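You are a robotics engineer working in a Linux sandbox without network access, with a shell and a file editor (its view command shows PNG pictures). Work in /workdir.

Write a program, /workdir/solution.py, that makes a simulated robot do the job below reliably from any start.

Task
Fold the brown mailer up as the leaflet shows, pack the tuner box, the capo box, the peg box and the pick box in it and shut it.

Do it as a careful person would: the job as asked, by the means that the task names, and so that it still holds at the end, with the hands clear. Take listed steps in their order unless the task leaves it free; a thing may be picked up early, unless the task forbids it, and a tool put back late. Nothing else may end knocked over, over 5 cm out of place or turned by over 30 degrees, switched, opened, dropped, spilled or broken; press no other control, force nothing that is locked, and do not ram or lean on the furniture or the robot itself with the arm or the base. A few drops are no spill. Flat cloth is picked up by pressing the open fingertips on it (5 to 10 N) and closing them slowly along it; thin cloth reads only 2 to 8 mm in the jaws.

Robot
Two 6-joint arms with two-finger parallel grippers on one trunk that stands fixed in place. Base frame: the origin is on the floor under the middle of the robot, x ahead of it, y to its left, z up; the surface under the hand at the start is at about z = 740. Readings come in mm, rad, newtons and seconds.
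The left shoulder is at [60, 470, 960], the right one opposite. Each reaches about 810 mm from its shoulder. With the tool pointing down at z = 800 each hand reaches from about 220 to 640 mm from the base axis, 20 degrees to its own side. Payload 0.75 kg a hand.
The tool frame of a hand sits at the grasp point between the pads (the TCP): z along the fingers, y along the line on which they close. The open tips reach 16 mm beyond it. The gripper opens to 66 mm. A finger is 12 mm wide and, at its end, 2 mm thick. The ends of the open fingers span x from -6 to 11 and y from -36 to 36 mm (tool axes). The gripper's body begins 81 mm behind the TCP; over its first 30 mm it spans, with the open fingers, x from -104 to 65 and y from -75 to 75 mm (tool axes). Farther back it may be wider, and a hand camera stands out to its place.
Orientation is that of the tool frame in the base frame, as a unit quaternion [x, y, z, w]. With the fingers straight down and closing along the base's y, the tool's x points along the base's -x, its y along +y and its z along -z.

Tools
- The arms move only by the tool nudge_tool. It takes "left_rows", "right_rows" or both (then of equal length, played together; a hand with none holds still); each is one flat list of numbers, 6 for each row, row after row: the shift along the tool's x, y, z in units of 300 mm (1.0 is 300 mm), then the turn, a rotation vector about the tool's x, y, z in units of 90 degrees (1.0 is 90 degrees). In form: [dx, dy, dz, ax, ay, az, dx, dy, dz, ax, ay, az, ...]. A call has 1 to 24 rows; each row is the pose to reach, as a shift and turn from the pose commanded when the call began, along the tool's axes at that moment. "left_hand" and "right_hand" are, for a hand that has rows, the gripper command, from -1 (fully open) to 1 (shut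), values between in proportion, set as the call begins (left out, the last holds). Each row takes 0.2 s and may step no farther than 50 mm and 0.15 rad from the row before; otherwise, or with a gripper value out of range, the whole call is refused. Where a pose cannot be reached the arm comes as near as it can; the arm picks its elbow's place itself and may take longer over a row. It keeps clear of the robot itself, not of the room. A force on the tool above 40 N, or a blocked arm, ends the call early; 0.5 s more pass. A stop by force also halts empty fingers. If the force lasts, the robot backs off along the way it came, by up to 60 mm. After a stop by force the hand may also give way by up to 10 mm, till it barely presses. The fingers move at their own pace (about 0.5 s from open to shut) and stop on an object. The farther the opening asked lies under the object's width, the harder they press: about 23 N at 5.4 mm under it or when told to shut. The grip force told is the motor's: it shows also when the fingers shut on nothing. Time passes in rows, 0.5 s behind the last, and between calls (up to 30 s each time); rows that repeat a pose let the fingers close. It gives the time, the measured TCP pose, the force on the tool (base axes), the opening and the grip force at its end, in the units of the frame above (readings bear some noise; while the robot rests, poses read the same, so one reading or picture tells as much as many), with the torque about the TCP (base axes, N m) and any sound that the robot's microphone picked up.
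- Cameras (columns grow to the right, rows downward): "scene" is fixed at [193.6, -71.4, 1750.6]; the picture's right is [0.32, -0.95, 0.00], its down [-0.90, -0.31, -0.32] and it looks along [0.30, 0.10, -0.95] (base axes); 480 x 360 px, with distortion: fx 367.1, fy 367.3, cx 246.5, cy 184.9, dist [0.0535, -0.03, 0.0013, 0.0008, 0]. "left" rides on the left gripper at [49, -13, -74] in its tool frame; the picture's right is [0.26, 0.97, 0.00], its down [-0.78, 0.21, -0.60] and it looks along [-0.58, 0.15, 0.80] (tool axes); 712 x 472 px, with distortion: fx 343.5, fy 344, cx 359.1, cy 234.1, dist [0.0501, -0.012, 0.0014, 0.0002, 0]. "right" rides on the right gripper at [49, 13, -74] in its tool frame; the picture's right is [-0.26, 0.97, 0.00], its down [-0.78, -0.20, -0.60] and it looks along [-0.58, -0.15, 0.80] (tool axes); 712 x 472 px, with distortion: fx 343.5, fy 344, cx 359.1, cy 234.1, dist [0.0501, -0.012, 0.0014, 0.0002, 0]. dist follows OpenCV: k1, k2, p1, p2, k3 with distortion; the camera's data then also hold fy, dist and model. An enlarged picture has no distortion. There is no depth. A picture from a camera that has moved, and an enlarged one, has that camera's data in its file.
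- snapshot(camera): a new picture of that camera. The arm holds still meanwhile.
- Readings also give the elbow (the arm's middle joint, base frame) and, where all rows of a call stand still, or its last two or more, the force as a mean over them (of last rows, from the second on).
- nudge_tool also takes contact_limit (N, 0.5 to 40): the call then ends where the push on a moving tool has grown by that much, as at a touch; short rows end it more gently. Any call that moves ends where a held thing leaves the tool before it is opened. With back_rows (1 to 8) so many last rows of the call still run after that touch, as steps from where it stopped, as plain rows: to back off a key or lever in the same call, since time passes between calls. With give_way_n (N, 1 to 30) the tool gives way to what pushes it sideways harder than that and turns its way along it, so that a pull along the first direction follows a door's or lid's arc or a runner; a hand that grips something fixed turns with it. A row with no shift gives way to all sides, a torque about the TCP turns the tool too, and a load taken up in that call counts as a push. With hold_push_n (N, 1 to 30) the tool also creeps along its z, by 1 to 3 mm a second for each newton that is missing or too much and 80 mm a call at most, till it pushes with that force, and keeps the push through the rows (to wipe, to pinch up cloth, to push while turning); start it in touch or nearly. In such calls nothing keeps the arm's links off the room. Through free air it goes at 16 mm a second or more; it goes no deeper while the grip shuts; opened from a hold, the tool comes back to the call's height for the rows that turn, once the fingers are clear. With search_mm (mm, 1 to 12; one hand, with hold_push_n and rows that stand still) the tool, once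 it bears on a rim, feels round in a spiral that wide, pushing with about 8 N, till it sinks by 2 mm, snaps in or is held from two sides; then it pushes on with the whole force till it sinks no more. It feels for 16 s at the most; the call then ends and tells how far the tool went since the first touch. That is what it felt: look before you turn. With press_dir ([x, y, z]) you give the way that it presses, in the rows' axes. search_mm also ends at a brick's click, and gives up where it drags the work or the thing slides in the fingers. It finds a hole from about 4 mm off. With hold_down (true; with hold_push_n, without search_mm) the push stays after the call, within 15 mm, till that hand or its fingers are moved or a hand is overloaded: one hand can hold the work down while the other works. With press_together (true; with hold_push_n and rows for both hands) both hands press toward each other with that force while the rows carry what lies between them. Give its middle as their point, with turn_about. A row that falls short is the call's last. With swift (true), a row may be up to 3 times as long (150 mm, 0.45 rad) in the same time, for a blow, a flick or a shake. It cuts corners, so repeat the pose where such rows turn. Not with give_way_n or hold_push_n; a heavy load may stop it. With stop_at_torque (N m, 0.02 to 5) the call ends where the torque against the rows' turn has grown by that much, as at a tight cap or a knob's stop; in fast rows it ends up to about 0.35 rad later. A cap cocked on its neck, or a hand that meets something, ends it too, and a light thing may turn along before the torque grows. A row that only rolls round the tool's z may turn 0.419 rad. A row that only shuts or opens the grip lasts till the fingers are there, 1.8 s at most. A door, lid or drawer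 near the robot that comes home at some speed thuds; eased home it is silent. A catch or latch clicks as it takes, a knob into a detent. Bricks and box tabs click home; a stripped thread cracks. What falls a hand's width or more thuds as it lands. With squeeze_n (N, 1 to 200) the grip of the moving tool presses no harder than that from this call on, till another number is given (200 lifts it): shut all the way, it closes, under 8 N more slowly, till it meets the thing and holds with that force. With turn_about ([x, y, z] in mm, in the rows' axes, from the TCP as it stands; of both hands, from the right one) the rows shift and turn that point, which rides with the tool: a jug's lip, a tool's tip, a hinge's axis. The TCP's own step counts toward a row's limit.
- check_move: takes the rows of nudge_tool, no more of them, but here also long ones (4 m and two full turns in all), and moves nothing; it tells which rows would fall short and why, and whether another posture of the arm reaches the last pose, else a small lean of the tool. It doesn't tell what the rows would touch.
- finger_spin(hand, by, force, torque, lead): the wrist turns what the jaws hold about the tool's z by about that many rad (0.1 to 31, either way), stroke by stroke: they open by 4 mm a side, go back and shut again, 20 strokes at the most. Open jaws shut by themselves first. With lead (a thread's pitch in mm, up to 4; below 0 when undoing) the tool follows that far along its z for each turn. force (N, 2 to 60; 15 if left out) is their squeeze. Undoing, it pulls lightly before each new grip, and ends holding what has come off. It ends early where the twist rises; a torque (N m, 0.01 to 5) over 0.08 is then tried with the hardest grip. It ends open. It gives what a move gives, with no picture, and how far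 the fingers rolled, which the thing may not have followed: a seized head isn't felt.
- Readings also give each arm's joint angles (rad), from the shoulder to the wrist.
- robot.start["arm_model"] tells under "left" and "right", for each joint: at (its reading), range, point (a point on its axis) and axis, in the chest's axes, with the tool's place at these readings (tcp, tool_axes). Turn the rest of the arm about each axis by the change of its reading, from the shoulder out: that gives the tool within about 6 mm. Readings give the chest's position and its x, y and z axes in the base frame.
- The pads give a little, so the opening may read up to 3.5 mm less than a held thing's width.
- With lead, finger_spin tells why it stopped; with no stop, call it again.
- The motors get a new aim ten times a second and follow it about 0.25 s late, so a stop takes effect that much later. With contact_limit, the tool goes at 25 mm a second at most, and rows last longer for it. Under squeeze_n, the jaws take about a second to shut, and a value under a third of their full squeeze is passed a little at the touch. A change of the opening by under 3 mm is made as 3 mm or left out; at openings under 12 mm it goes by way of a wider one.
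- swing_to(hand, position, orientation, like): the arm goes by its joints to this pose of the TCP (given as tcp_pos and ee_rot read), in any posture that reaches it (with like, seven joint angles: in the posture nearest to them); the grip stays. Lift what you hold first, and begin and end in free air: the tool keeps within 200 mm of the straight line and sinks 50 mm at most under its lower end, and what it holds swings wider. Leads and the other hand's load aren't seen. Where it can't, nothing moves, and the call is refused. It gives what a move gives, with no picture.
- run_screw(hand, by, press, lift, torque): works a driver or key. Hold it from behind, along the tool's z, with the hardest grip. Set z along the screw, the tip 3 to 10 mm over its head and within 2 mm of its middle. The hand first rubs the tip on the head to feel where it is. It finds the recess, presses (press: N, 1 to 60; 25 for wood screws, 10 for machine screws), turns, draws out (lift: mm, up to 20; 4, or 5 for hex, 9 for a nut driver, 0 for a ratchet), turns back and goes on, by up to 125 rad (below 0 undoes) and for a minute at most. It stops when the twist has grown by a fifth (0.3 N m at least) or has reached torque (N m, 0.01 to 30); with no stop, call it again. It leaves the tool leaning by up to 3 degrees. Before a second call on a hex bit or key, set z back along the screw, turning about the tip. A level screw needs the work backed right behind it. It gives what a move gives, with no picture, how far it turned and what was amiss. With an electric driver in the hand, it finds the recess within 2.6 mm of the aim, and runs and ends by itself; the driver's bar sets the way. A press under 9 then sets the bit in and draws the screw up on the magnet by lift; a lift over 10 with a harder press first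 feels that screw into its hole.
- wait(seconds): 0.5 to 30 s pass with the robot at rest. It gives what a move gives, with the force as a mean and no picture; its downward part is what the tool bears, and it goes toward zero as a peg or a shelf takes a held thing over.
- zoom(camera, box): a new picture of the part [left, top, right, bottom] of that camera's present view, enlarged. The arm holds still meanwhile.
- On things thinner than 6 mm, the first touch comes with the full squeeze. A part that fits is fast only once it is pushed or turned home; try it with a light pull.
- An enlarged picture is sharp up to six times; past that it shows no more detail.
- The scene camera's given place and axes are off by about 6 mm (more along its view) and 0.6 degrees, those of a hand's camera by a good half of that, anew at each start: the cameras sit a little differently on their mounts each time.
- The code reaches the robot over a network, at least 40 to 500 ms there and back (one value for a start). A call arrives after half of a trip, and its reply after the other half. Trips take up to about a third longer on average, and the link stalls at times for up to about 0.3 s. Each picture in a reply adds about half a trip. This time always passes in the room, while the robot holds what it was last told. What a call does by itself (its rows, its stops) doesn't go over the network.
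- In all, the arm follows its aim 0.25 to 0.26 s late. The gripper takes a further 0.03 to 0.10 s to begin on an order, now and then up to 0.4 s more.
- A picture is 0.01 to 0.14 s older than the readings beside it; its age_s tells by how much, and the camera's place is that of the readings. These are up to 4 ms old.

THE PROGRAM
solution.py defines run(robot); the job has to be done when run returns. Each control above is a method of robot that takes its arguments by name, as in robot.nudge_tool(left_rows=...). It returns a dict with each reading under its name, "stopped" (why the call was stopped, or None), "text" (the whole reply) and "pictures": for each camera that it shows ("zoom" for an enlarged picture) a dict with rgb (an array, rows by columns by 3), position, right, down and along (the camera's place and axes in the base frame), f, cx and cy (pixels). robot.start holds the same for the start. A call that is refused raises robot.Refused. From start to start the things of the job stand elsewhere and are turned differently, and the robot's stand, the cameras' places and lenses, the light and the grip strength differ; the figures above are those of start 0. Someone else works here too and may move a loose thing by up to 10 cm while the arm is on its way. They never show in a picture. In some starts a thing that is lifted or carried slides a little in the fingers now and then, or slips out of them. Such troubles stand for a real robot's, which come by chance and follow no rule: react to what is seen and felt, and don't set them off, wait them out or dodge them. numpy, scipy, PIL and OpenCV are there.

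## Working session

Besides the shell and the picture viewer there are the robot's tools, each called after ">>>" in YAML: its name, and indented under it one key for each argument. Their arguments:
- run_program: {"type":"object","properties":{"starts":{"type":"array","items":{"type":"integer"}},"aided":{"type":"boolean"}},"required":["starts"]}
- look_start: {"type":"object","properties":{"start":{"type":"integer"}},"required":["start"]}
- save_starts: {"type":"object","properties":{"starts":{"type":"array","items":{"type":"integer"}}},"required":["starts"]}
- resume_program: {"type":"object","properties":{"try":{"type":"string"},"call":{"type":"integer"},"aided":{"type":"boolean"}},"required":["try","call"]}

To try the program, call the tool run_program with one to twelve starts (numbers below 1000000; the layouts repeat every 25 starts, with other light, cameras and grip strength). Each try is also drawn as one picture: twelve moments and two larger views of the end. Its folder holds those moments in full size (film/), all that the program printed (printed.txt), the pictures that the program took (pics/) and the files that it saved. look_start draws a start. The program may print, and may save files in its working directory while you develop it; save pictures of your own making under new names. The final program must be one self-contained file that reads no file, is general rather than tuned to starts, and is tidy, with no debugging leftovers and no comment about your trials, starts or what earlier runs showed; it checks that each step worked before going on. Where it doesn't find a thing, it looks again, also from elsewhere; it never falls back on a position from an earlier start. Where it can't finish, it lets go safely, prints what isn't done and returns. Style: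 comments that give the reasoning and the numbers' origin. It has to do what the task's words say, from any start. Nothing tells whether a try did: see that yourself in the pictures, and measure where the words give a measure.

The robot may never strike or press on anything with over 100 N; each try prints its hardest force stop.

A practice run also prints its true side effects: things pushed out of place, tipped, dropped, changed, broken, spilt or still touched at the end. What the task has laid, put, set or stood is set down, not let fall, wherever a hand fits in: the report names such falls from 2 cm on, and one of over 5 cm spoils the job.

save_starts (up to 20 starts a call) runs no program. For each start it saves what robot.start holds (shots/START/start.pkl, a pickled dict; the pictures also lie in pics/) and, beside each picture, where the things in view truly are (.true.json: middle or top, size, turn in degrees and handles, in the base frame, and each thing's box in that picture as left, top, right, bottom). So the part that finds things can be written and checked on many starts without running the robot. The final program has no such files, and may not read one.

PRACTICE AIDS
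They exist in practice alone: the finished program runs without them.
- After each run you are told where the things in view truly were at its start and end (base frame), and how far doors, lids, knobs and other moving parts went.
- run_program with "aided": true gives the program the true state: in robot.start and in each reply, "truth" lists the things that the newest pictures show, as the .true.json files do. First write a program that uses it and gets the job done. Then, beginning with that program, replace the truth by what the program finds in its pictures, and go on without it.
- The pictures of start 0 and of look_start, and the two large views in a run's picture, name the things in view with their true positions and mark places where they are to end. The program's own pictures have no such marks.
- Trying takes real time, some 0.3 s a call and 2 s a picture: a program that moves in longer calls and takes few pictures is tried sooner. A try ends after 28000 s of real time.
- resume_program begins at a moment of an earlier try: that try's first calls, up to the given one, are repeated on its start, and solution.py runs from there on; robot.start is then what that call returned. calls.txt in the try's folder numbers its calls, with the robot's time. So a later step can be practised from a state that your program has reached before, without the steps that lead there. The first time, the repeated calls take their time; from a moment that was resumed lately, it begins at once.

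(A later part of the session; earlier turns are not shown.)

>>> run_program:
  starts: [0,2,4,6,12,14]
  aided: true

```text
start 0: the program ran to its end; ended at 1291 s after 494 calls; force stops 0; side effects: none; picture: runs/084_start0/film.png
truly, at the start (base frame, mm): brown mailer middle [350.0, 24.0, 741.0], turned -76.0 degrees; tuner box middle [464.0, 289.0, 750.0], turned -63.0 degrees; brown mailer inside top [354.0, 25.0, 743.0], turned -76.0 degrees; capo box middle [688.0, 256.0, 749.0], turned -87.0 degrees; peg box middle [553.0, -230.0, 750.0], turned -60.0 degrees; pick box middle [440.0, -233.0, 749.0], turned -106.0 degrees; brown mailer right front ear middle [298.0, -107.0, 741.0], turned to -0.0 degrees (shut 90.0, open 0.0); brown mailer right wall top middle [388.0, -125.0, 741.0], turned to 0.0 degrees (shut 90.0, open 0.0); brown mailer right outer wall middle [380.0, -94.0, 741.0], turned to -0.0 degrees (shut 90.0, open 0.0); brown mailer right inner wall middle [396.0, -155.0, 741.0], turned to 0.0 degrees (shut 90.0, open 0.0); brown mailer left outer wall middle [320.0, 142.0, 741.0], turned to -0.0 degrees (shut 90.0, open 0.0); brown mailer left wall top middle [312.0, 173.0, 741.0], turned to 0.0 degrees (shut 90.0, open 0.0); brown mailer right back ear middle [458.0, -66.0, 741.0], turned to 0.0 degrees (shut 90.0, open 0.0); brown mailer left inner wall middle [304.0, 203.0, 741.0], turned to 0.0 degrees (shut 90.0, open 0.0); brown mailer front wall middle [269.0, 3.0, 741.0], turned to 0.0 degrees (shut 90.0, open 0.0); brown mailer left back ear middle [402.0, 155.0, 741.0], turned to 0.0 degrees (shut 90.0, open 0.0)
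truly, at the end (base frame, mm): brown mailer middle [465.0, -19.0, 741.0], turned -91.0 degrees; tuner box middle [493.0, 24.0, 753.0], turned -101.0 degrees; brown mailer inside top [469.0, -20.0, 743.0], turned -91.0 degrees; capo box middle [448.0, 5.0, 752.0], turned -91.0 degrees; peg box middle [490.0, -44.0, 753.0], turned -91.0 degrees; pick box middle [447.0, -61.0, 752.0], turned -87.0 degrees; brown mailer right lid wing middle [480.0, -114.0, 840.0], turned to 52.7 degrees (shut 90.0, open 0.0); brown mailer right wall top middle [463.0, -110.0, 798.0], turned to 93.0 degrees (shut 90.0, open 0.0); brown mailer right outer wall middle [463.0, -113.0, 770.0], turned to 89.5 degrees (shut 90.0, open 0.0); brown mailer right inner wall middle [463.0, -106.0, 770.0], turned to 86.2 degrees (shut 90.0, open 0.0); brown mailer left lid wing middle [484.0, 76.0, 841.0], turned to 50.1 degrees (shut 90.0, open 0.0); brown mailer tuck flap middle [450.0, -19.0, 904.0], turned to 43.1 degrees (shut 90.0, open 0.0); brown mailer right back ear middle [495.0, -110.0, 769.0], turned to 89.5 degrees (shut 90.0, open 0.0); brown mailer left wall top middle [466.0, 71.0, 798.0], turned to 93.1 degrees (shut 90.0, open 0.0); brown mailer left outer wall middle [466.0, 74.0, 770.0], turned to 89.5 degrees (shut 90.0, open 0.0); brown mailer left inner wall middle [466.0, 67.0, 770.0], turned to 86.2 degrees (shut 90.0, open 0.0)
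truly, parts that move: brown mailer right front ear turns from 90 (shut) to 0 (open) degrees: -0 at the start, -18.7 to 150.1 on the way, 89.5 at the end; brown mailer right wall top turns from 90 (shut) to 0 (open) degrees: 0 at the start, -0.9 to 98.7 on the way, 93 at the end; brown mailer right outer wall turns from 90 (shut) to 0 (open) degrees: -0 at the start, -0.2 to 90.4 on the way, 89.5 at the end; brown mailer right inner wall turns from 90 (shut) to 0 (open) degrees: 0 at the start, -0.1 to 103.8 on the way, 86.2 at the end; brown mailer left outer wall turns from 90 (shut) to 0 (open) degrees: -0 at the start, -0.1 to 90.7 on the way, 89.5 at the end; brown mailer left wall top turns from 90 (shut) to 0 (open) degrees: 0 at the start, -1.8 to 94.6 on the way, 93.1 at the end; brown mailer right back ear turns from 90 (shut) to 0 (open) degrees: 0 at the start, -22.7 to 147.4 on the way, 89.5 at the end; brown mailer left inner wall turns from 90 (shut) to 0 (open) degrees: 0 at the start, 0 to 107.1 on the way, 86.2 at the end
ingL=48 wingR=48 agree 0.35/1276 0.44/16893 | TRUE bER=90 flap=43 fEL=90 inR=86 outL=90 outR=90 topL=93 topR=93 wingL=50 wingR=53 @458,-15,-2
488 gripped l tip [  7.1 105.4 122. ] lag [-0.8 -0.6 -5. ] F [-1.  3.  2.] w 0.0 sq 18.6 bER=90 fEL=90 inL=86 inR=86 outL=90 outR=90 topL=93 topR=93 wingL=50 wingR=54 @465,-20,-1
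488 gripped r tip [   9.  -106.4  119. ] lag [-2.7  1.6 -2. ] F [-2. -2.  2.] w 0.0 sq 18.2 bER=90 fEL=90 inL=86 inR=86 outL=90 outR=90 topL=93 topR=93 wingL=50 wingR=54 @465,-20,-1
XX 488 ['shut:126', 'tuck_wings:79']
Trouble: the fingers missed a wing



                                                                                                                                                                                                                                                                                                                                                                                                                                                                                                                                                                                                                                                                                                                                                                                                                                                                                                                                                                                                                                                                                                                                                                                                                                                                                                                                                                                                                                                                                                                                                            
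get_ready@46 make_room@86 make_end_walls@166 [make_ears@210: an ear is not folded in] make_ears@237 make_left@306 make_right@368 fill@430 make_flap@454 [shut@461: the left hand cannot reach [396. 140. 849.]] [shut@475: the fingers missed a wing] [shut@488: the fingers missed a wing] GAVE UP shut
back=89 bEL=90 bER=90 flap=43 front=90 fEL=90 fER=90 inL=86 inR=86 lid=27 outL=90 outR=90 topL=93 topR=93 wingL=50 wingR=53

start 2: the program ran to its end; ended at 1491 s after 476 calls; force stops 0; side effects: none; picture: runs/084_start2/film.png
truly, at the start (base frame, mm): brown mailer middle [359.0, 21.0, 741.0], turned -115.0 degrees; tuner box middle [424.0, 303.0, 750.0], turned -82.0 degrees; brown mailer inside top [363.0, 20.0, 743.0], turned -115.0 degrees; capo box middle [670.0, 206.0, 749.0], turned -59.0 degrees; peg box middle [526.0, -222.0, 750.0], turned -85.0 degrees; pick box middle [491.0, -317.0, 749.0], turned -89.0 degrees; brown mailer left wall top middle [424.0, 161.0, 741.0], turned to 0.0 degrees (shut 90.0, open 0.0); brown mailer left outer wall middle [410.0, 132.0, 741.0], turned to -0.0 degrees (shut 90.0, open 0.0); brown mailer left inner wall middle [437.0, 189.0, 741.0], turned to 0.0 degrees (shut 90.0, open 0.0); brown mailer left front ear middle [332.0, 160.0, 741.0], turned to -0.0 degrees (shut 90.0, open 0.0); brown mailer left back ear middle [482.0, 90.0, 741.0], turned to 0.0 degrees (shut 90.0, open 0.0); brown mailer front wall middle [283.0, 57.0, 741.0], turned to 0.0 degrees (shut 90.0, open 0.0); brown mailer back wall middle [435.0, -14.0, 741.0], turned to -0.0 degrees (shut 90.0, open 0.0); brown mailer left lid wing middle [554.0, 44.0, 741.0], turned to 0.0 degrees (shut 90.0, open 0.0); brown mailer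 right inner wall middle [281.0, -147.0, 741.0], turned to 0.0 degrees (shut 90.0, open 0.0); brown mailer right wall top middle [294.0, -118.0, 741.0], turned to 0.0 degrees (shut 90.0, open 0.0)
truly, at the end (base frame, mm): brown mailer middle [447.0, -19.0, 741.0], turned -95.0 degrees; brown mailer right wall top middle [439.0, -109.0, 798.0], turned to 93.3 degrees (shut 90.0, open 0.0); brown mailer right front ear middle [408.0, -106.0, 769.0], turned to 89.5 degrees (shut 90.0, open 0.0); brown mailer right outer wall middle [439.0, -112.0, 770.0], turned to 89.5 degrees (shut 90.0, open 0.0); brown mailer right inner wall middle [439.0, -105.0, 770.0], turned to 85.9 degrees (shut 90.0, open 0.0); brown mailer right lid wing middle [440.0, -101.0, 775.0], turned to 88.9 degrees (shut 90.0, open 0.0); brown mailer left wall top middle [454.0, 71.0, 798.0], turned to 92.5 degrees (shut 90.0, open 0.0); brown mailer left front ear middle [423.0, 73.0, 769.0], turned to 89.5 degrees (shut 90.0, open 0.0); brown mailer left outer wall middle [455.0, 74.0, 770.0], turned to 89.5 degrees (shut 90.0, open 0.0); brown mailer left inner wall middle [454.0, 67.0, 770.0], turned to 86.8 degrees (shut 90.0, open 0.0); brown mailer left lid wing middle [454.0, 63.0, 775.0], turned to 88.9 degrees (shut 90.0, open 0.0)
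truly, parts that move: brown mailer left wall top turns from 90 (shut) to 0 (open) degrees: 0 at the start, -0.7 to 95 on the way, 92.5 at the end; brown mailer left outer wall turns from 90 (shut) to 0 (open) degrees: -0 at the start, -0.2 to 90.7 on the way, 89.5 at the end; brown mailer left inner wall turns from 90 (shut) to 0 (open) degrees: 0 at the start, -0.1 to 109 on the way, 86.8 at the end; brown mailer left front ear turns from 90 (shut) to 0 (open) degrees: -0 at the start, -18.1 to 150.1 on the way, 89.5 at the end; brown mailer left back ear turns from 90 (shut) to 0 (open) degrees: 0 at the start, -10.4 to 145.5 on the way, 89.5 at the end; brown mailer front wall turns from 90 (shut) to 0 (open) degrees: 0 at the start, 0 to 142.7 on the way, 89.2 at the end; brown mailer back wall turns from 90 (shut) to 0 (open) degrees: -0 at the start, -0.1 to 146.3 on the way, 91.2 at the end; brown mailer left lid wing turns from 90 (shut) to 0 (open) degrees: 0 at the start, 0 to 89.3 on the way, 88.9 at the end
 back=91 flap=88 front=89 fER=90 inR=86 lid=91 outR=90 topR=93 wingL=89 wingR=89 @447,-19,-5
469 off l tip [-36.  -58.6 120.4] lag [-0.8 -1.4  5.5] F [ 4. -5. -2.] w 46.4 sq 0.0 back=91 flap=88 front=89 fER=90 inR=86 lid=91 outR=90 topL=92 topR=93 wingR=89 @447,-19,-5
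475 TRACK/4 x=447.7 yaw=-4.2 y=-14.3 front=89 back=91 frontearR=90 backearR=90 frontearL=90 backearL=90 outerL=90 topL=90 innerL=90 outerR=90 topR=90 innerR=90 flap=89 lid=105 wingL=88 wingR=88 agree 0.55/0 0.79/21620 | TRUE fEL=90 fER=90 inL=87 inR=86 outL=90 outR=90 topL=92 topR=93 wingL=89 wingR=89 @447,-19,-5
   refind off by [0.2 2.1 0. ] 0.2s
== mark shut call 476
## shut 132s bEL=90 fEL=90 fER=90 inL=87 inR=86 outL=90 outR=90 topL=92 topR=93 wingL=89 wingR=89 @447,-19,-5



                                                                                                                                                                                                                                                                                                                                                                                                                                                                                                                                                                                                                                                                                                                                                                                                                                                                                                                                                                                                                                                                                                                                                                                                                                                                                                                                                                                                                                                                                                                                                            
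get_ready@46 make_room@94 make_end_walls@168 make_ears@213 make_left@285 make_right@353 fill@415 make_flap@439 shut@476
back=91 bEL=90 bER=90 flap=88 front=89 fEL=90 fER=90 inL=87 inR=86 lid=91 outL=90 outR=90 topL=92 topR=93 wingL=89 wingR=89

start 4: the program ran to its end; ended at 1223 s after 465 calls; force stops 0; side effects: none; picture: runs/084_start4/film.png
truly, at the start (base frame, mm): brown mailer middle [349.0, 60.0, 741.0], turned -97.0 degrees; tuner box middle [433.0, 311.0, 750.0], turned -105.0 degrees; brown mailer inside top [353.0, 60.0, 743.0], turned -97.0 degrees; capo box middle [578.0, 210.0, 749.0], turned -72.0 degrees; peg box middle [603.0, -261.0, 750.0], turned -80.0 degrees; pick box middle [425.0, -305.0, 749.0], turned -103.0 degrees; brown mailer left wall top middle [368.0, 213.0, 741.0], turned to 0.0 degrees (shut 90.0, open 0.0); brown mailer left outer wall middle [364.0, 181.0, 741.0], turned to -0.0 degrees (shut 90.0, open 0.0); brown mailer left inner wall middle [372.0, 244.0, 741.0], turned to 0.0 degrees (shut 90.0, open 0.0); brown mailer left front ear middle [281.0, 184.0, 741.0], turned to -0.0 degrees (shut 90.0, open 0.0); brown mailer left back ear middle [445.0, 163.0, 741.0], turned to 0.0 degrees (shut 90.0, open 0.0); brown mailer right front ear middle [253.0, -43.0, 741.0], turned to -0.0 degrees (shut 90.0, open 0.0); brown mailer right wall top middle [330.0, -93.0, 741.0], turned to 0.0 degrees (shut 90.0, open 0.0); brown mailer right outer wall middle [334.0, -61.0, 741.0], turned to -0.0 degrees (shut 90.0, open 0.0); brown mailer right inner wall middle [326.0, -124.0, 741.0], turned to 0.0 degrees (shut 90.0, open 0.0); brown mailer front wall middle [266.0, 71.0, 741.0], turned to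 0.0 degrees (shut 90.0, open 0.0)
truly, at the end (base frame, mm): brown mailer middle [447.0, -15.0, 741.0], turned -94.0 degrees; brown mailer right wall top middle [441.0, -105.0, 798.0], turned to 92.5 degrees (shut 90.0, open 0.0); brown mailer right front ear middle [410.0, -103.0, 769.0], turned to 89.5 degrees (shut 90.0, open 0.0); brown mailer right outer wall middle [441.0, -109.0, 770.0], turned to 89.5 degrees (shut 90.0, open 0.0); brown mailer right inner wall middle [441.0, -101.0, 770.0], turned to 86.8 degrees (shut 90.0, open 0.0); brown mailer right lid wing middle [442.0, -98.0, 775.0], turned to 88.9 degrees (shut 90.0, open 0.0); brown mailer left wall top middle [452.0, 75.0, 798.0], turned to 92.2 degrees (shut 90.0, open 0.0); brown mailer left front ear middle [421.0, 77.0, 769.0], turned to 89.5 degrees (shut 90.0, open 0.0); brown mailer left outer wall middle [453.0, 78.0, 770.0], turned to 89.5 degrees (shut 90.0, open 0.0); brown mailer left inner wall middle [452.0, 71.0, 770.0], turned to 87.1 degrees (shut 90.0, open 0.0); brown mailer left lid wing middle [452.0, 67.0, 775.0], turned to 88.8 degrees (shut 90.0, open 0.0)
truly, parts that move: brown mailer left wall top turns from 90 (shut) to 0 (open) degrees: 0 at the start, -0.5 to 95 on the way, 92.2 at the end; brown mailer left outer wall turns from 90 (shut) to 0 (open) degrees: -0 at the start, -0.2 to 90.5 on the way, 89.5 at the end; brown mailer left inner wall turns from 90 (shut) to 0 (open) degrees: 0 at the start, 0 to 109.2 on the way, 87.1 at the end; brown mailer left front ear turns from 90 (shut) to 0 (open) degrees: -0 at the start, -29.4 to 151.5 on the way, 89.5 at the end; brown mailer left back ear turns from 90 (shut) to 0 (open) degrees: 0 at the start,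 -11.3 to 144.8 on the way, 89.5 at the end; brown mailer right front ear turns from 90 (shut) to 0 (open) degrees: -0 at the start, -29.4 to 149 on the way, 89.5 at the end; brown mailer right wall top turns from 90 (shut) to 0 (open) degrees: 0 at the start, -0.8 to 98.3 on the way, 92.5 at the end; brown mailer right outer wall turns from 90 (shut) to 0 (open) degrees: -0 at the start, -0.1 to 90.4 on the way, 89.5 at the end
1 back=91 bER=90 flap=88 front=89 fER=90 inR=87 lid=91 outR=90 topR=92 wingR=89 @446,-14,-4
458 off l tip [-37.5 -59.4 116.9] lag [ 0.7 -0.5  9.1] F [-1.  1. -3.] w 43.9 sq 0.1 back=91 bER=90 flap=88 front=89 fER=90 inR=87 lid=91 outR=90 topR=92 wingR=89 @447,-15,-4
464 TRACK/4 x=444.6 yaw=-3.2 y=-10.6 front=89 back=91 frontearR=90 backearR=90 frontearL=90 backearL=90 outerL=90 topL=90 innerL=90 outerR=90 topR=90 innerR=90 flap=89 lid=113 wingL=88 wingR=88 agree 0.67/656 0.57/23595 | TRUE fEL=90 fER=90 inL=87 inR=87 outL=90 outR=90 topL=92 topR=92 wingL=89 wingR=89 @447,-15,-4
   refind off by [0.5 1.6 0.1] 0.2s
== mark shut call 465
## shut 112s bEL=90 fEL=90 fER=90 inL=87 inR=87 outL=90 outR=90 topL=92 topR=92 wingL=89 wingR=89 @447,-15,-4



                                                                                                                                                                                                                                                                                                                                                                                                                                                                                                                                                                                                                                                                                                                                                                                                                                                                                                                                                                                                                                                                                                                                                                                                                                                            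                                                                                                                                                                                                                                                                                                
get_ready@46 make_room@87 make_end_walls@155 make_ears@203 make_left@280 make_right@342 fill@404 make_flap@428 shut@465
back=91 bEL=90 bER=90 flap=88 front=89 fEL=90 fER=90 inL=87 inR=87 lid=91 outL=90 outR=90 topL=92 topR=92 wingL=89 wingR=89

start 6: the program ran to its end; ended at 1439 s after 524 calls; force stops 0; side effects: none; picture: runs/084_start6/film.png
truly, at the start (base frame, mm): brown mailer middle [326.0, 47.0, 741.0], turned -63.0 degrees; tuner box middle [387.0, 323.0, 750.0], turned -60.0 degrees; brown mailer inside top [330.0, 49.0, 743.0], turned -63.0 degrees; capo box middle [549.0, 284.0, 749.0], turned -56.0 degrees; peg box middle [639.0, -200.0, 750.0], turned -82.0 degrees; pick box middle [363.0, -237.0, 749.0], turned -123.0 degrees; brown mailer left back ear middle [348.0, 187.0, 741.0], turned to 0.0 degrees (shut 90.0, open 0.0); brown mailer left lid wing middle [428.0, 215.0, 741.0], turned to 0.0 degrees (shut 90.0, open 0.0); brown mailer left outer wall middle [271.0, 156.0, 741.0], turned to -0.0 degrees (shut 90.0, open 0.0); brown mailer left wall top middle [256.0, 184.0, 741.0], turned to 0.0 degrees (shut 90.0, open 0.0); brown mailer back wall middle [401.0, 86.0, 741.0], turned to -0.0 degrees (shut 90.0, open 0.0); brown mailer lid middle [474.0, 123.0, 741.0], turned to -0.0 degrees (shut 90.0, open 0.0); brown mailer left inner wall middle [242.0, 212.0, 741.0], turned to 0.0 degrees (shut 90.0, open 0.0); brown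 mailer right front ear middle [304.0, -92.0, 741.0], turned to -0.0 degrees (shut 90.0, open 0.0); brown mailer right wall top middle [396.0, -90.0, 741.0], turned to 0.0 degrees (shut 90.0, open 0.0); brown mailer right inner wall middle [410.0, -118.0, 741.0], turned to 0.0 degrees (shut 90.0, open 0.0)
truly, at the end (base frame, mm): brown mailer middle [455.0, -16.0, 741.0], turned -96.0 degrees; brown mailer right wall top middle [445.0, -105.0, 798.0], turned to 93.1 degrees (shut 90.0, open 0.0); brown mailer right front ear middle [414.0, -102.0, 769.0], turned to 89.5 degrees (shut 90.0, open 0.0); brown mailer right outer wall middle [445.0, -108.0, 770.0], turned to 89.5 degrees (shut 90.0, open 0.0); brown mailer right inner wall middle [446.0, -101.0, 770.0], turned to 86.1 degrees (shut 90.0, open 0.0); brown mailer right lid wing middle [447.0, -97.0, 775.0], turned to 88.9 degrees (shut 90.0, open 0.0); brown mailer left wall top middle [465.0, 74.0, 798.0], turned to 92.2 degrees (shut 90.0, open 0.0); brown mailer left outer wall middle [466.0, 77.0, 770.0], turned to 89.5 degrees (shut 90.0, open 0.0); brown mailer left inner wall middle [465.0, 70.0, 770.0], turned to 87.1 degrees (shut 90.0, open 0.0); brown mailer left lid wing middle [465.0, 66.0, 775.0], turned to 88.9 degrees (shut 90.0, open 0.0)
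truly, parts that move: brown mailer left back ear turns from 90 (shut) to 0 (open) degrees: 0 at the start, -10.3 to 140.2 on the way, 89.5 at the end; brown mailer left lid wing turns from 90 (shut) to 0 (open) degrees: 0 at the start, 0 to 89.6 on the way, 88.9 at the end; brown mailer left outer wall turns from 90 (shut) to 0 (open) degrees: -0 at the start, -0.1 to 90.5 on the way, 89.5 at the end; brown mailer left wall top turns from 90 (shut) to 0 (open) degrees: 0 at the start, -0.6 to 95 on the way, 92.2 at the end; brown mailer back wall turns from 90 (shut) to 0 (open) degrees: -0 at the start, -0.1 to 146.3 on the way, 91.2 at the end; brown mailer lid turns from 90 (shut) to 0 (open) degrees: -0 at the start, -7 to 91.2 on the way, 91.2 at the end; brown mailer left inner wall turns from 90 (shut) to 0 (open) degrees: 0 at the start, -0.1 to 109.4 on the way, 87.1 at the end; brown mailer right front ear turns from 90 (shut) to 0 (open) degrees: -0 at the start, -52.9 to 149.7 on the way, 89.5 at the end
36.1 -58.5 120.2] lag [-0.7 -1.5  5.8] F [ 7. -8. -1.] w 45.1 sq 0.1 back=91 flap=88 front=89 fER=90 inR=86 lid=91 outR=90 topL=92 topR=93 wingR=89 @455,-16,-6
523 TRACK/4 x=450.7 yaw=-6.2 y=-12.8 front=89 back=91 frontearR=90 backearR=90 frontearL=90 backearL=90 outerL=90 topL=90 innerL=90 outerR=90 topR=90 innerR=90 flap=89 lid=108 wingL=88 wingR=88 agree 0.70/2414 0.54/22526 | TRUE fEL=90 fER=90 inL=87 inR=86 outL=90 outR=90 topL=92 topR=93 wingL=89 wingR=89 @455,-16,-6
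   refind off by [-0.3  1.8 -0. ] 0.1s
== mark shut call 524
## shut 113s fEL=90 fER=90 inL=87 inR=86 outL=90 outR=90 topL=92 topR=93 wingL=89 wingR=89 @455,-16,-6



                                                                                                                                                                                                                                                                                                                                                                                                                                                                                                                                                                                                                                                                                                                                                                                                                                                                                                                                                                                                                                                                                                                                                                                                                                                                                                                                                                                                                                                                                                                                                            
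get_ready@46 make_room@87 [make_end_walls@133: the right hand cannot work at [502. -91. 845.]] make_end_walls@196 [make_ears@240: an ear is not folded in] make_ears@267 make_left@339 make_right@401 fill@463 make_flap@487 shut@524
back=91 bEL=90 bER=90 flap=88 front=89 fEL=90 fER=90 inL=87 inR=86 lid=91 outL=90 outR=90 topL=92 topR=93 wingL=89 wingR=89

start 12: the program ran to its end; ended at 1510 s after 503 calls; force stops 1, the hardest at 41 N; side effects: none; picture: runs/084_start12/film.png
truly, at the start (base frame, mm): brown mailer middle [364.0, 46.0, 741.0], turned -64.0 degrees; tuner box middle [396.0, 298.0, 750.0], turned -52.0 degrees; brown mailer inside top [368.0, 48.0, 743.0], turned -64.0 degrees; capo box middle [679.0, 251.0, 749.0], turned -105.0 degrees; peg box middle [641.0, -289.0, 750.0], turned -62.0 degrees; pick box middle [402.0, -353.0, 749.0], turned -76.0 degrees; brown mailer right front ear middle [339.0, -92.0, 741.0], turned to -0.0 degrees (shut 90.0, open 0.0); brown mailer right inner wall middle [444.0, -120.0, 741.0], turned to 0.0 degrees (shut 90.0, open 0.0); brown mailer right wall top middle [431.0, -92.0, 741.0], turned to 0.0 degrees (shut 90.0, open 0.0); brown mailer right outer wall middle [417.0, -64.0, 741.0], turned to -0.0 degrees (shut 90.0, open 0.0); brown mailer right back ear middle [488.0, -21.0, 741.0], turned to 0.0 degrees (shut 90.0, open 0.0); brown mailer left outer wall middle [311.0, 156.0, 741.0], turned to -0.0 degrees (shut 90.0, open 0.0); brown mailer left wall top middle [297.0, 185.0, 741.0], turned to 0.0 degrees (shut 90.0, open 0.0); brown mailer front wall middle [289.0, 10.0, 741.0], turned to 0.0 degrees (shut 90.0, open 0.0); brown mailer left back ear middle [389.0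, 185.0, 741.0], turned to 0.0 degrees (shut 90.0, open 0.0); brown mailer left front ear middle [240.0, 114.0, 741.0], turned to -0.0 degrees (shut 90.0, open 0.0)
truly, at the end (base frame, mm): brown mailer left wall top middle [457.0, 71.0, 798.0], turned to 92.1 degrees (shut 90.0, open 0.0); brown mailer left outer wall middle [457.0, 74.0, 770.0], turned to 89.5 degrees (shut 90.0, open 0.0); brown mailer left inner wall middle [456.0, 67.0, 770.0], turned to 87.1 degrees (shut 90.0, open 0.0); brown mailer left lid wing middle [456.0, 63.0, 775.0], turned to 88.9 degrees (shut 90.0, open 0.0)
truly, parts that move: brown mailer right front ear turns from 90 (shut) to 0 (open) degrees: -0 at the start, -21.1 to 149.6 on the way, 89.5 at the end; brown mailer right inner wall turns from 90 (shut) to 0 (open) degrees: 0 at the start, -0.1 to 104.7 on the way, 86.7 at the end; brown mailer right wall top turns from 90 (shut) to 0 (open) degrees: 0 at the start, -1.7 to 98.7 on the way, 92.6 at the end; brown mailer right outer wall turns from 90 (shut) to 0 (open) degrees: -0 at the start, -0.3 to 90.4 on the way, 89.5 at the end; brown mailer right back ear turns from 90 (shut) to 0 (open) degrees: 0 at the start, -23.7 to 148.7 on the way, 89.5 at the end; brown mailer left outer wall turns from 90 (shut) to 0 (open) degrees: -0 at the start, -0.2 to 90.6 on the way, 89.5 at the end; brown mailer left wall top turns from 90 (shut) to 0 (open) degrees: 0 at the start, -0.3 to 95 on the way, 92.1 at the end; brown mailer front wall turns from 90 (shut) to 0 (open) degrees: 0 at the start, 0 to 143.8 on the way, 89.2 at the end
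wn l tip [-19.7 -51.1  56.4] lag [ 2.9 -2.9  7. ] F [-7.  8.  6.] w 44.2 sq 0.0 back=91 flap=88 front=89 inR=87 lid=91 outR=90 topL=92 topR=93 wingL=89 wingR=89 @447,-18,-6
496 off l tip [-37.6 -59.1 119.6] lag [ 0.8 -0.9  6.3] F [-1.  1. -3.] w 44.7 sq 0.0 back=91 flap=88 front=89 inR=87 lid=91 outR=90 topL=92 topR=93 wingL=89 wingR=89 @448,-19,-6
502 TRACK/4 x=443.5 yaw=-5.2 y=-12.7 front=89 back=91 frontearR=90 backearR=90 frontearL=90 backearL=90 outerL=90 topL=90 innerL=90 outerR=90 topR=90 innerR=90 flap=89 lid=105 wingL=88 wingR=88 agree 0.79/3395 0.51/19915 | TRUE bEL=90 inL=87 outL=90 topL=92 wingL=89 @448,-19,-6
   refind off by [0.4 2.2 0.1] 0.1s
== mark shut call 503
## shut 134s bEL=90 inL=87 outL=90 topL=92 wingL=89 @448,-19,-6



                                                                                                                                                                                                                                                                                                                                                                                                                                                                                                                                                                                                                                                                                                                                                                                                                                                                                                                                                                                                                                                                                                                                                                                                                                                                                                                                                                                                                                                                                                                                                            
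get_ready@47 make_room@91 make_end_walls@193 make_ears@244 make_left@313 make_right@375 fill@437 make_flap@462 shut@503
back=91 bEL=90 bER=90 flap=88 front=89 fEL=90 fER=90 inL=87 inR=87 lid=91 outL=90 outR=90 topL=92 topR=93 wingL=89 wingR=89

start 14: the program ran to its end; ended at 1377 s after 498 calls; force stops 0; side effects: none; picture: runs/084_start14/film.png
truly, at the start (base frame, mm): brown mailer middle [344.0, -31.0, 741.0], turned -115.0 degrees; tuner box middle [367.0, 279.0, 750.0], turned -103.0 degrees; brown mailer inside top [348.0, -33.0, 743.0], turned -115.0 degrees; capo box middle [537.0, 275.0, 749.0], turned -112.0 degrees; peg box middle [642.0, -301.0, 750.0], turned -107.0 degrees; pick box middle [497.0, -356.0, 749.0], turned -111.0 degrees; brown mailer left front ear middle [319.0, 107.0, 741.0], turned to -0.0 degrees (shut 90.0, open 0.0); brown mailer left wall top middle [411.0, 108.0, 741.0], turned to 0.0 degrees (shut 90.0, open 0.0); brown mailer left outer wall middle [397.0, 79.0, 741.0], turned to -0.0 degrees (shut 90.0, open 0.0); brown mailer left inner wall middle [424.0, 136.0, 741.0], turned to 0.0 degrees (shut 90.0, open 0.0); brown mailer right back ear middle [370.0, -170.0, 741.0], turned to 0.0 degrees (shut 90.0, open 0.0); brown mailer right lid wing middle [451.0, -196.0, 741.0], turned to 0.0 degrees (shut 90.0, open 0.0); brown mailer front wall middle [269.0, 5.0, 741.0], turned to 0.0 degrees (shut 90.0, open 0.0); brown mailer right outer wall middle [292.0, -141.0, 741.0], turned to -0.0 degrees (shut 90.0, open 0.0); brown mailer right wall top middle [278.0, -170.0, 741.0], turned to 0.0 degrees (shut 90.0, open 0.0); brown mailer right inner wall middle [265.0, -198.0, 741.0],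 turned to 0.0 degrees (shut 90.0, open 0.0)
truly, at the end (base frame, mm): brown mailer right wall top middle [446.0, -108.0, 798.0], turned to 93.4 degrees (shut 90.0, open 0.0); brown mailer right outer wall middle [446.0, -111.0, 770.0], turned to 89.5 degrees (shut 90.0, open 0.0); brown mailer right inner wall middle [447.0, -104.0, 770.0], turned to 85.9 degrees (shut 90.0, open 0.0); brown mailer right lid wing middle [447.0, -100.0, 775.0], turned to 88.9 degrees (shut 90.0, open 0.0)
truly, parts that move: brown mailer left front ear turns from 90 (shut) to 0 (open) degrees: -0 at the start, -17.6 to 152.3 on the way, 89.5 at the end; brown mailer left wall top turns from 90 (shut) to 0 (open) degrees: 0 at the start, -1 to 95 on the way, 92.1 at the end; brown mailer left outer wall turns from 90 (shut) to 0 (open) degrees: -0 at the start, -0.2 to 90.7 on the way, 89.5 at the end; brown mailer left inner wall turns from 90 (shut) to 0 (open) degrees: 0 at the start, 0 to 106.2 on the way, 87.2 at the end; brown mailer right back ear turns from 90 (shut) to 0 (open) degrees: 0 at the start, -23.5 to 147.3 on the way, 89.5 at the end; brown mailer right lid wing turns from 90 (shut) to 0 (open) degrees: 0 at the start, -3.6 to 91.8 on the way, 88.9 at the end; brown mailer front wall turns from 90 (shut) to 0 (open) degrees: 0 at the start, 0 to 142.5 on the way, 89.3 at the end; brown mailer right outer wall turns from 90 (shut) to 0 (open) degrees: -0 at the start, -0.2 to 90.4 on the way, 89.5 at the end
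[ 3.5 -4.   8.3] F [-5.  6.  5.] w 45.9 sq 0.1 back=91 flap=88 front=89 inR=86 lid=91 outR=90 topL=92 topR=93 wingL=89 wingR=89 @454,-18,-5
491 off l tip [-37.2 -59.7 119.7] lag [ 0.4 -0.2  6.3] F [ 10. -10.  -2.] w 46.2 sq 0.1 back=91 flap=88 front=89 inR=86 lid=91 outR=90 topL=92 topR=93 wingL=89 wingR=89 @454,-18,-5
497 TRACK/4 x=447.0 yaw=-4.8 y=-18.1 front=89 back=91 frontearR=90 backearR=90 frontearL=90 backearL=90 outerL=90 topL=90 innerL=90 outerR=90 topR=90 innerR=90 flap=89 lid=108 wingL=88 wingR=88 agree 0.77/4530 0.76/23923 | TRUE inR=86 outR=90 topR=93 wingR=89 @454,-18,-5
   refind off by [ 0.3 -0.3 -0.1] 0.1s
== mark shut call 498
## shut 128s inR=86 outR=90 topR=93 wingR=89 @454,-18,-5



                                                                                                                                                                                                                                                                                                                                                                                                                                                                                                                                                                                                                                                                                                                                                                                                                                                                                                                                                                                                                                                                                                                                                                                                                                                                                                                                                                                                                                                                                                                                                            
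get_ready@48 make_room@84 make_end_walls@167 [make_ears@213: an ear is not folded in] make_ears@241 make_left@310 make_right@372 fill@434 make_flap@459 shut@498
back=91 bEL=90 bER=90 flap=88 front=89 fEL=90 fER=90 inL=87 inR=86 lid=91 outL=90 outR=90 topL=92 topR=93 wingL=89 wingR=89
```

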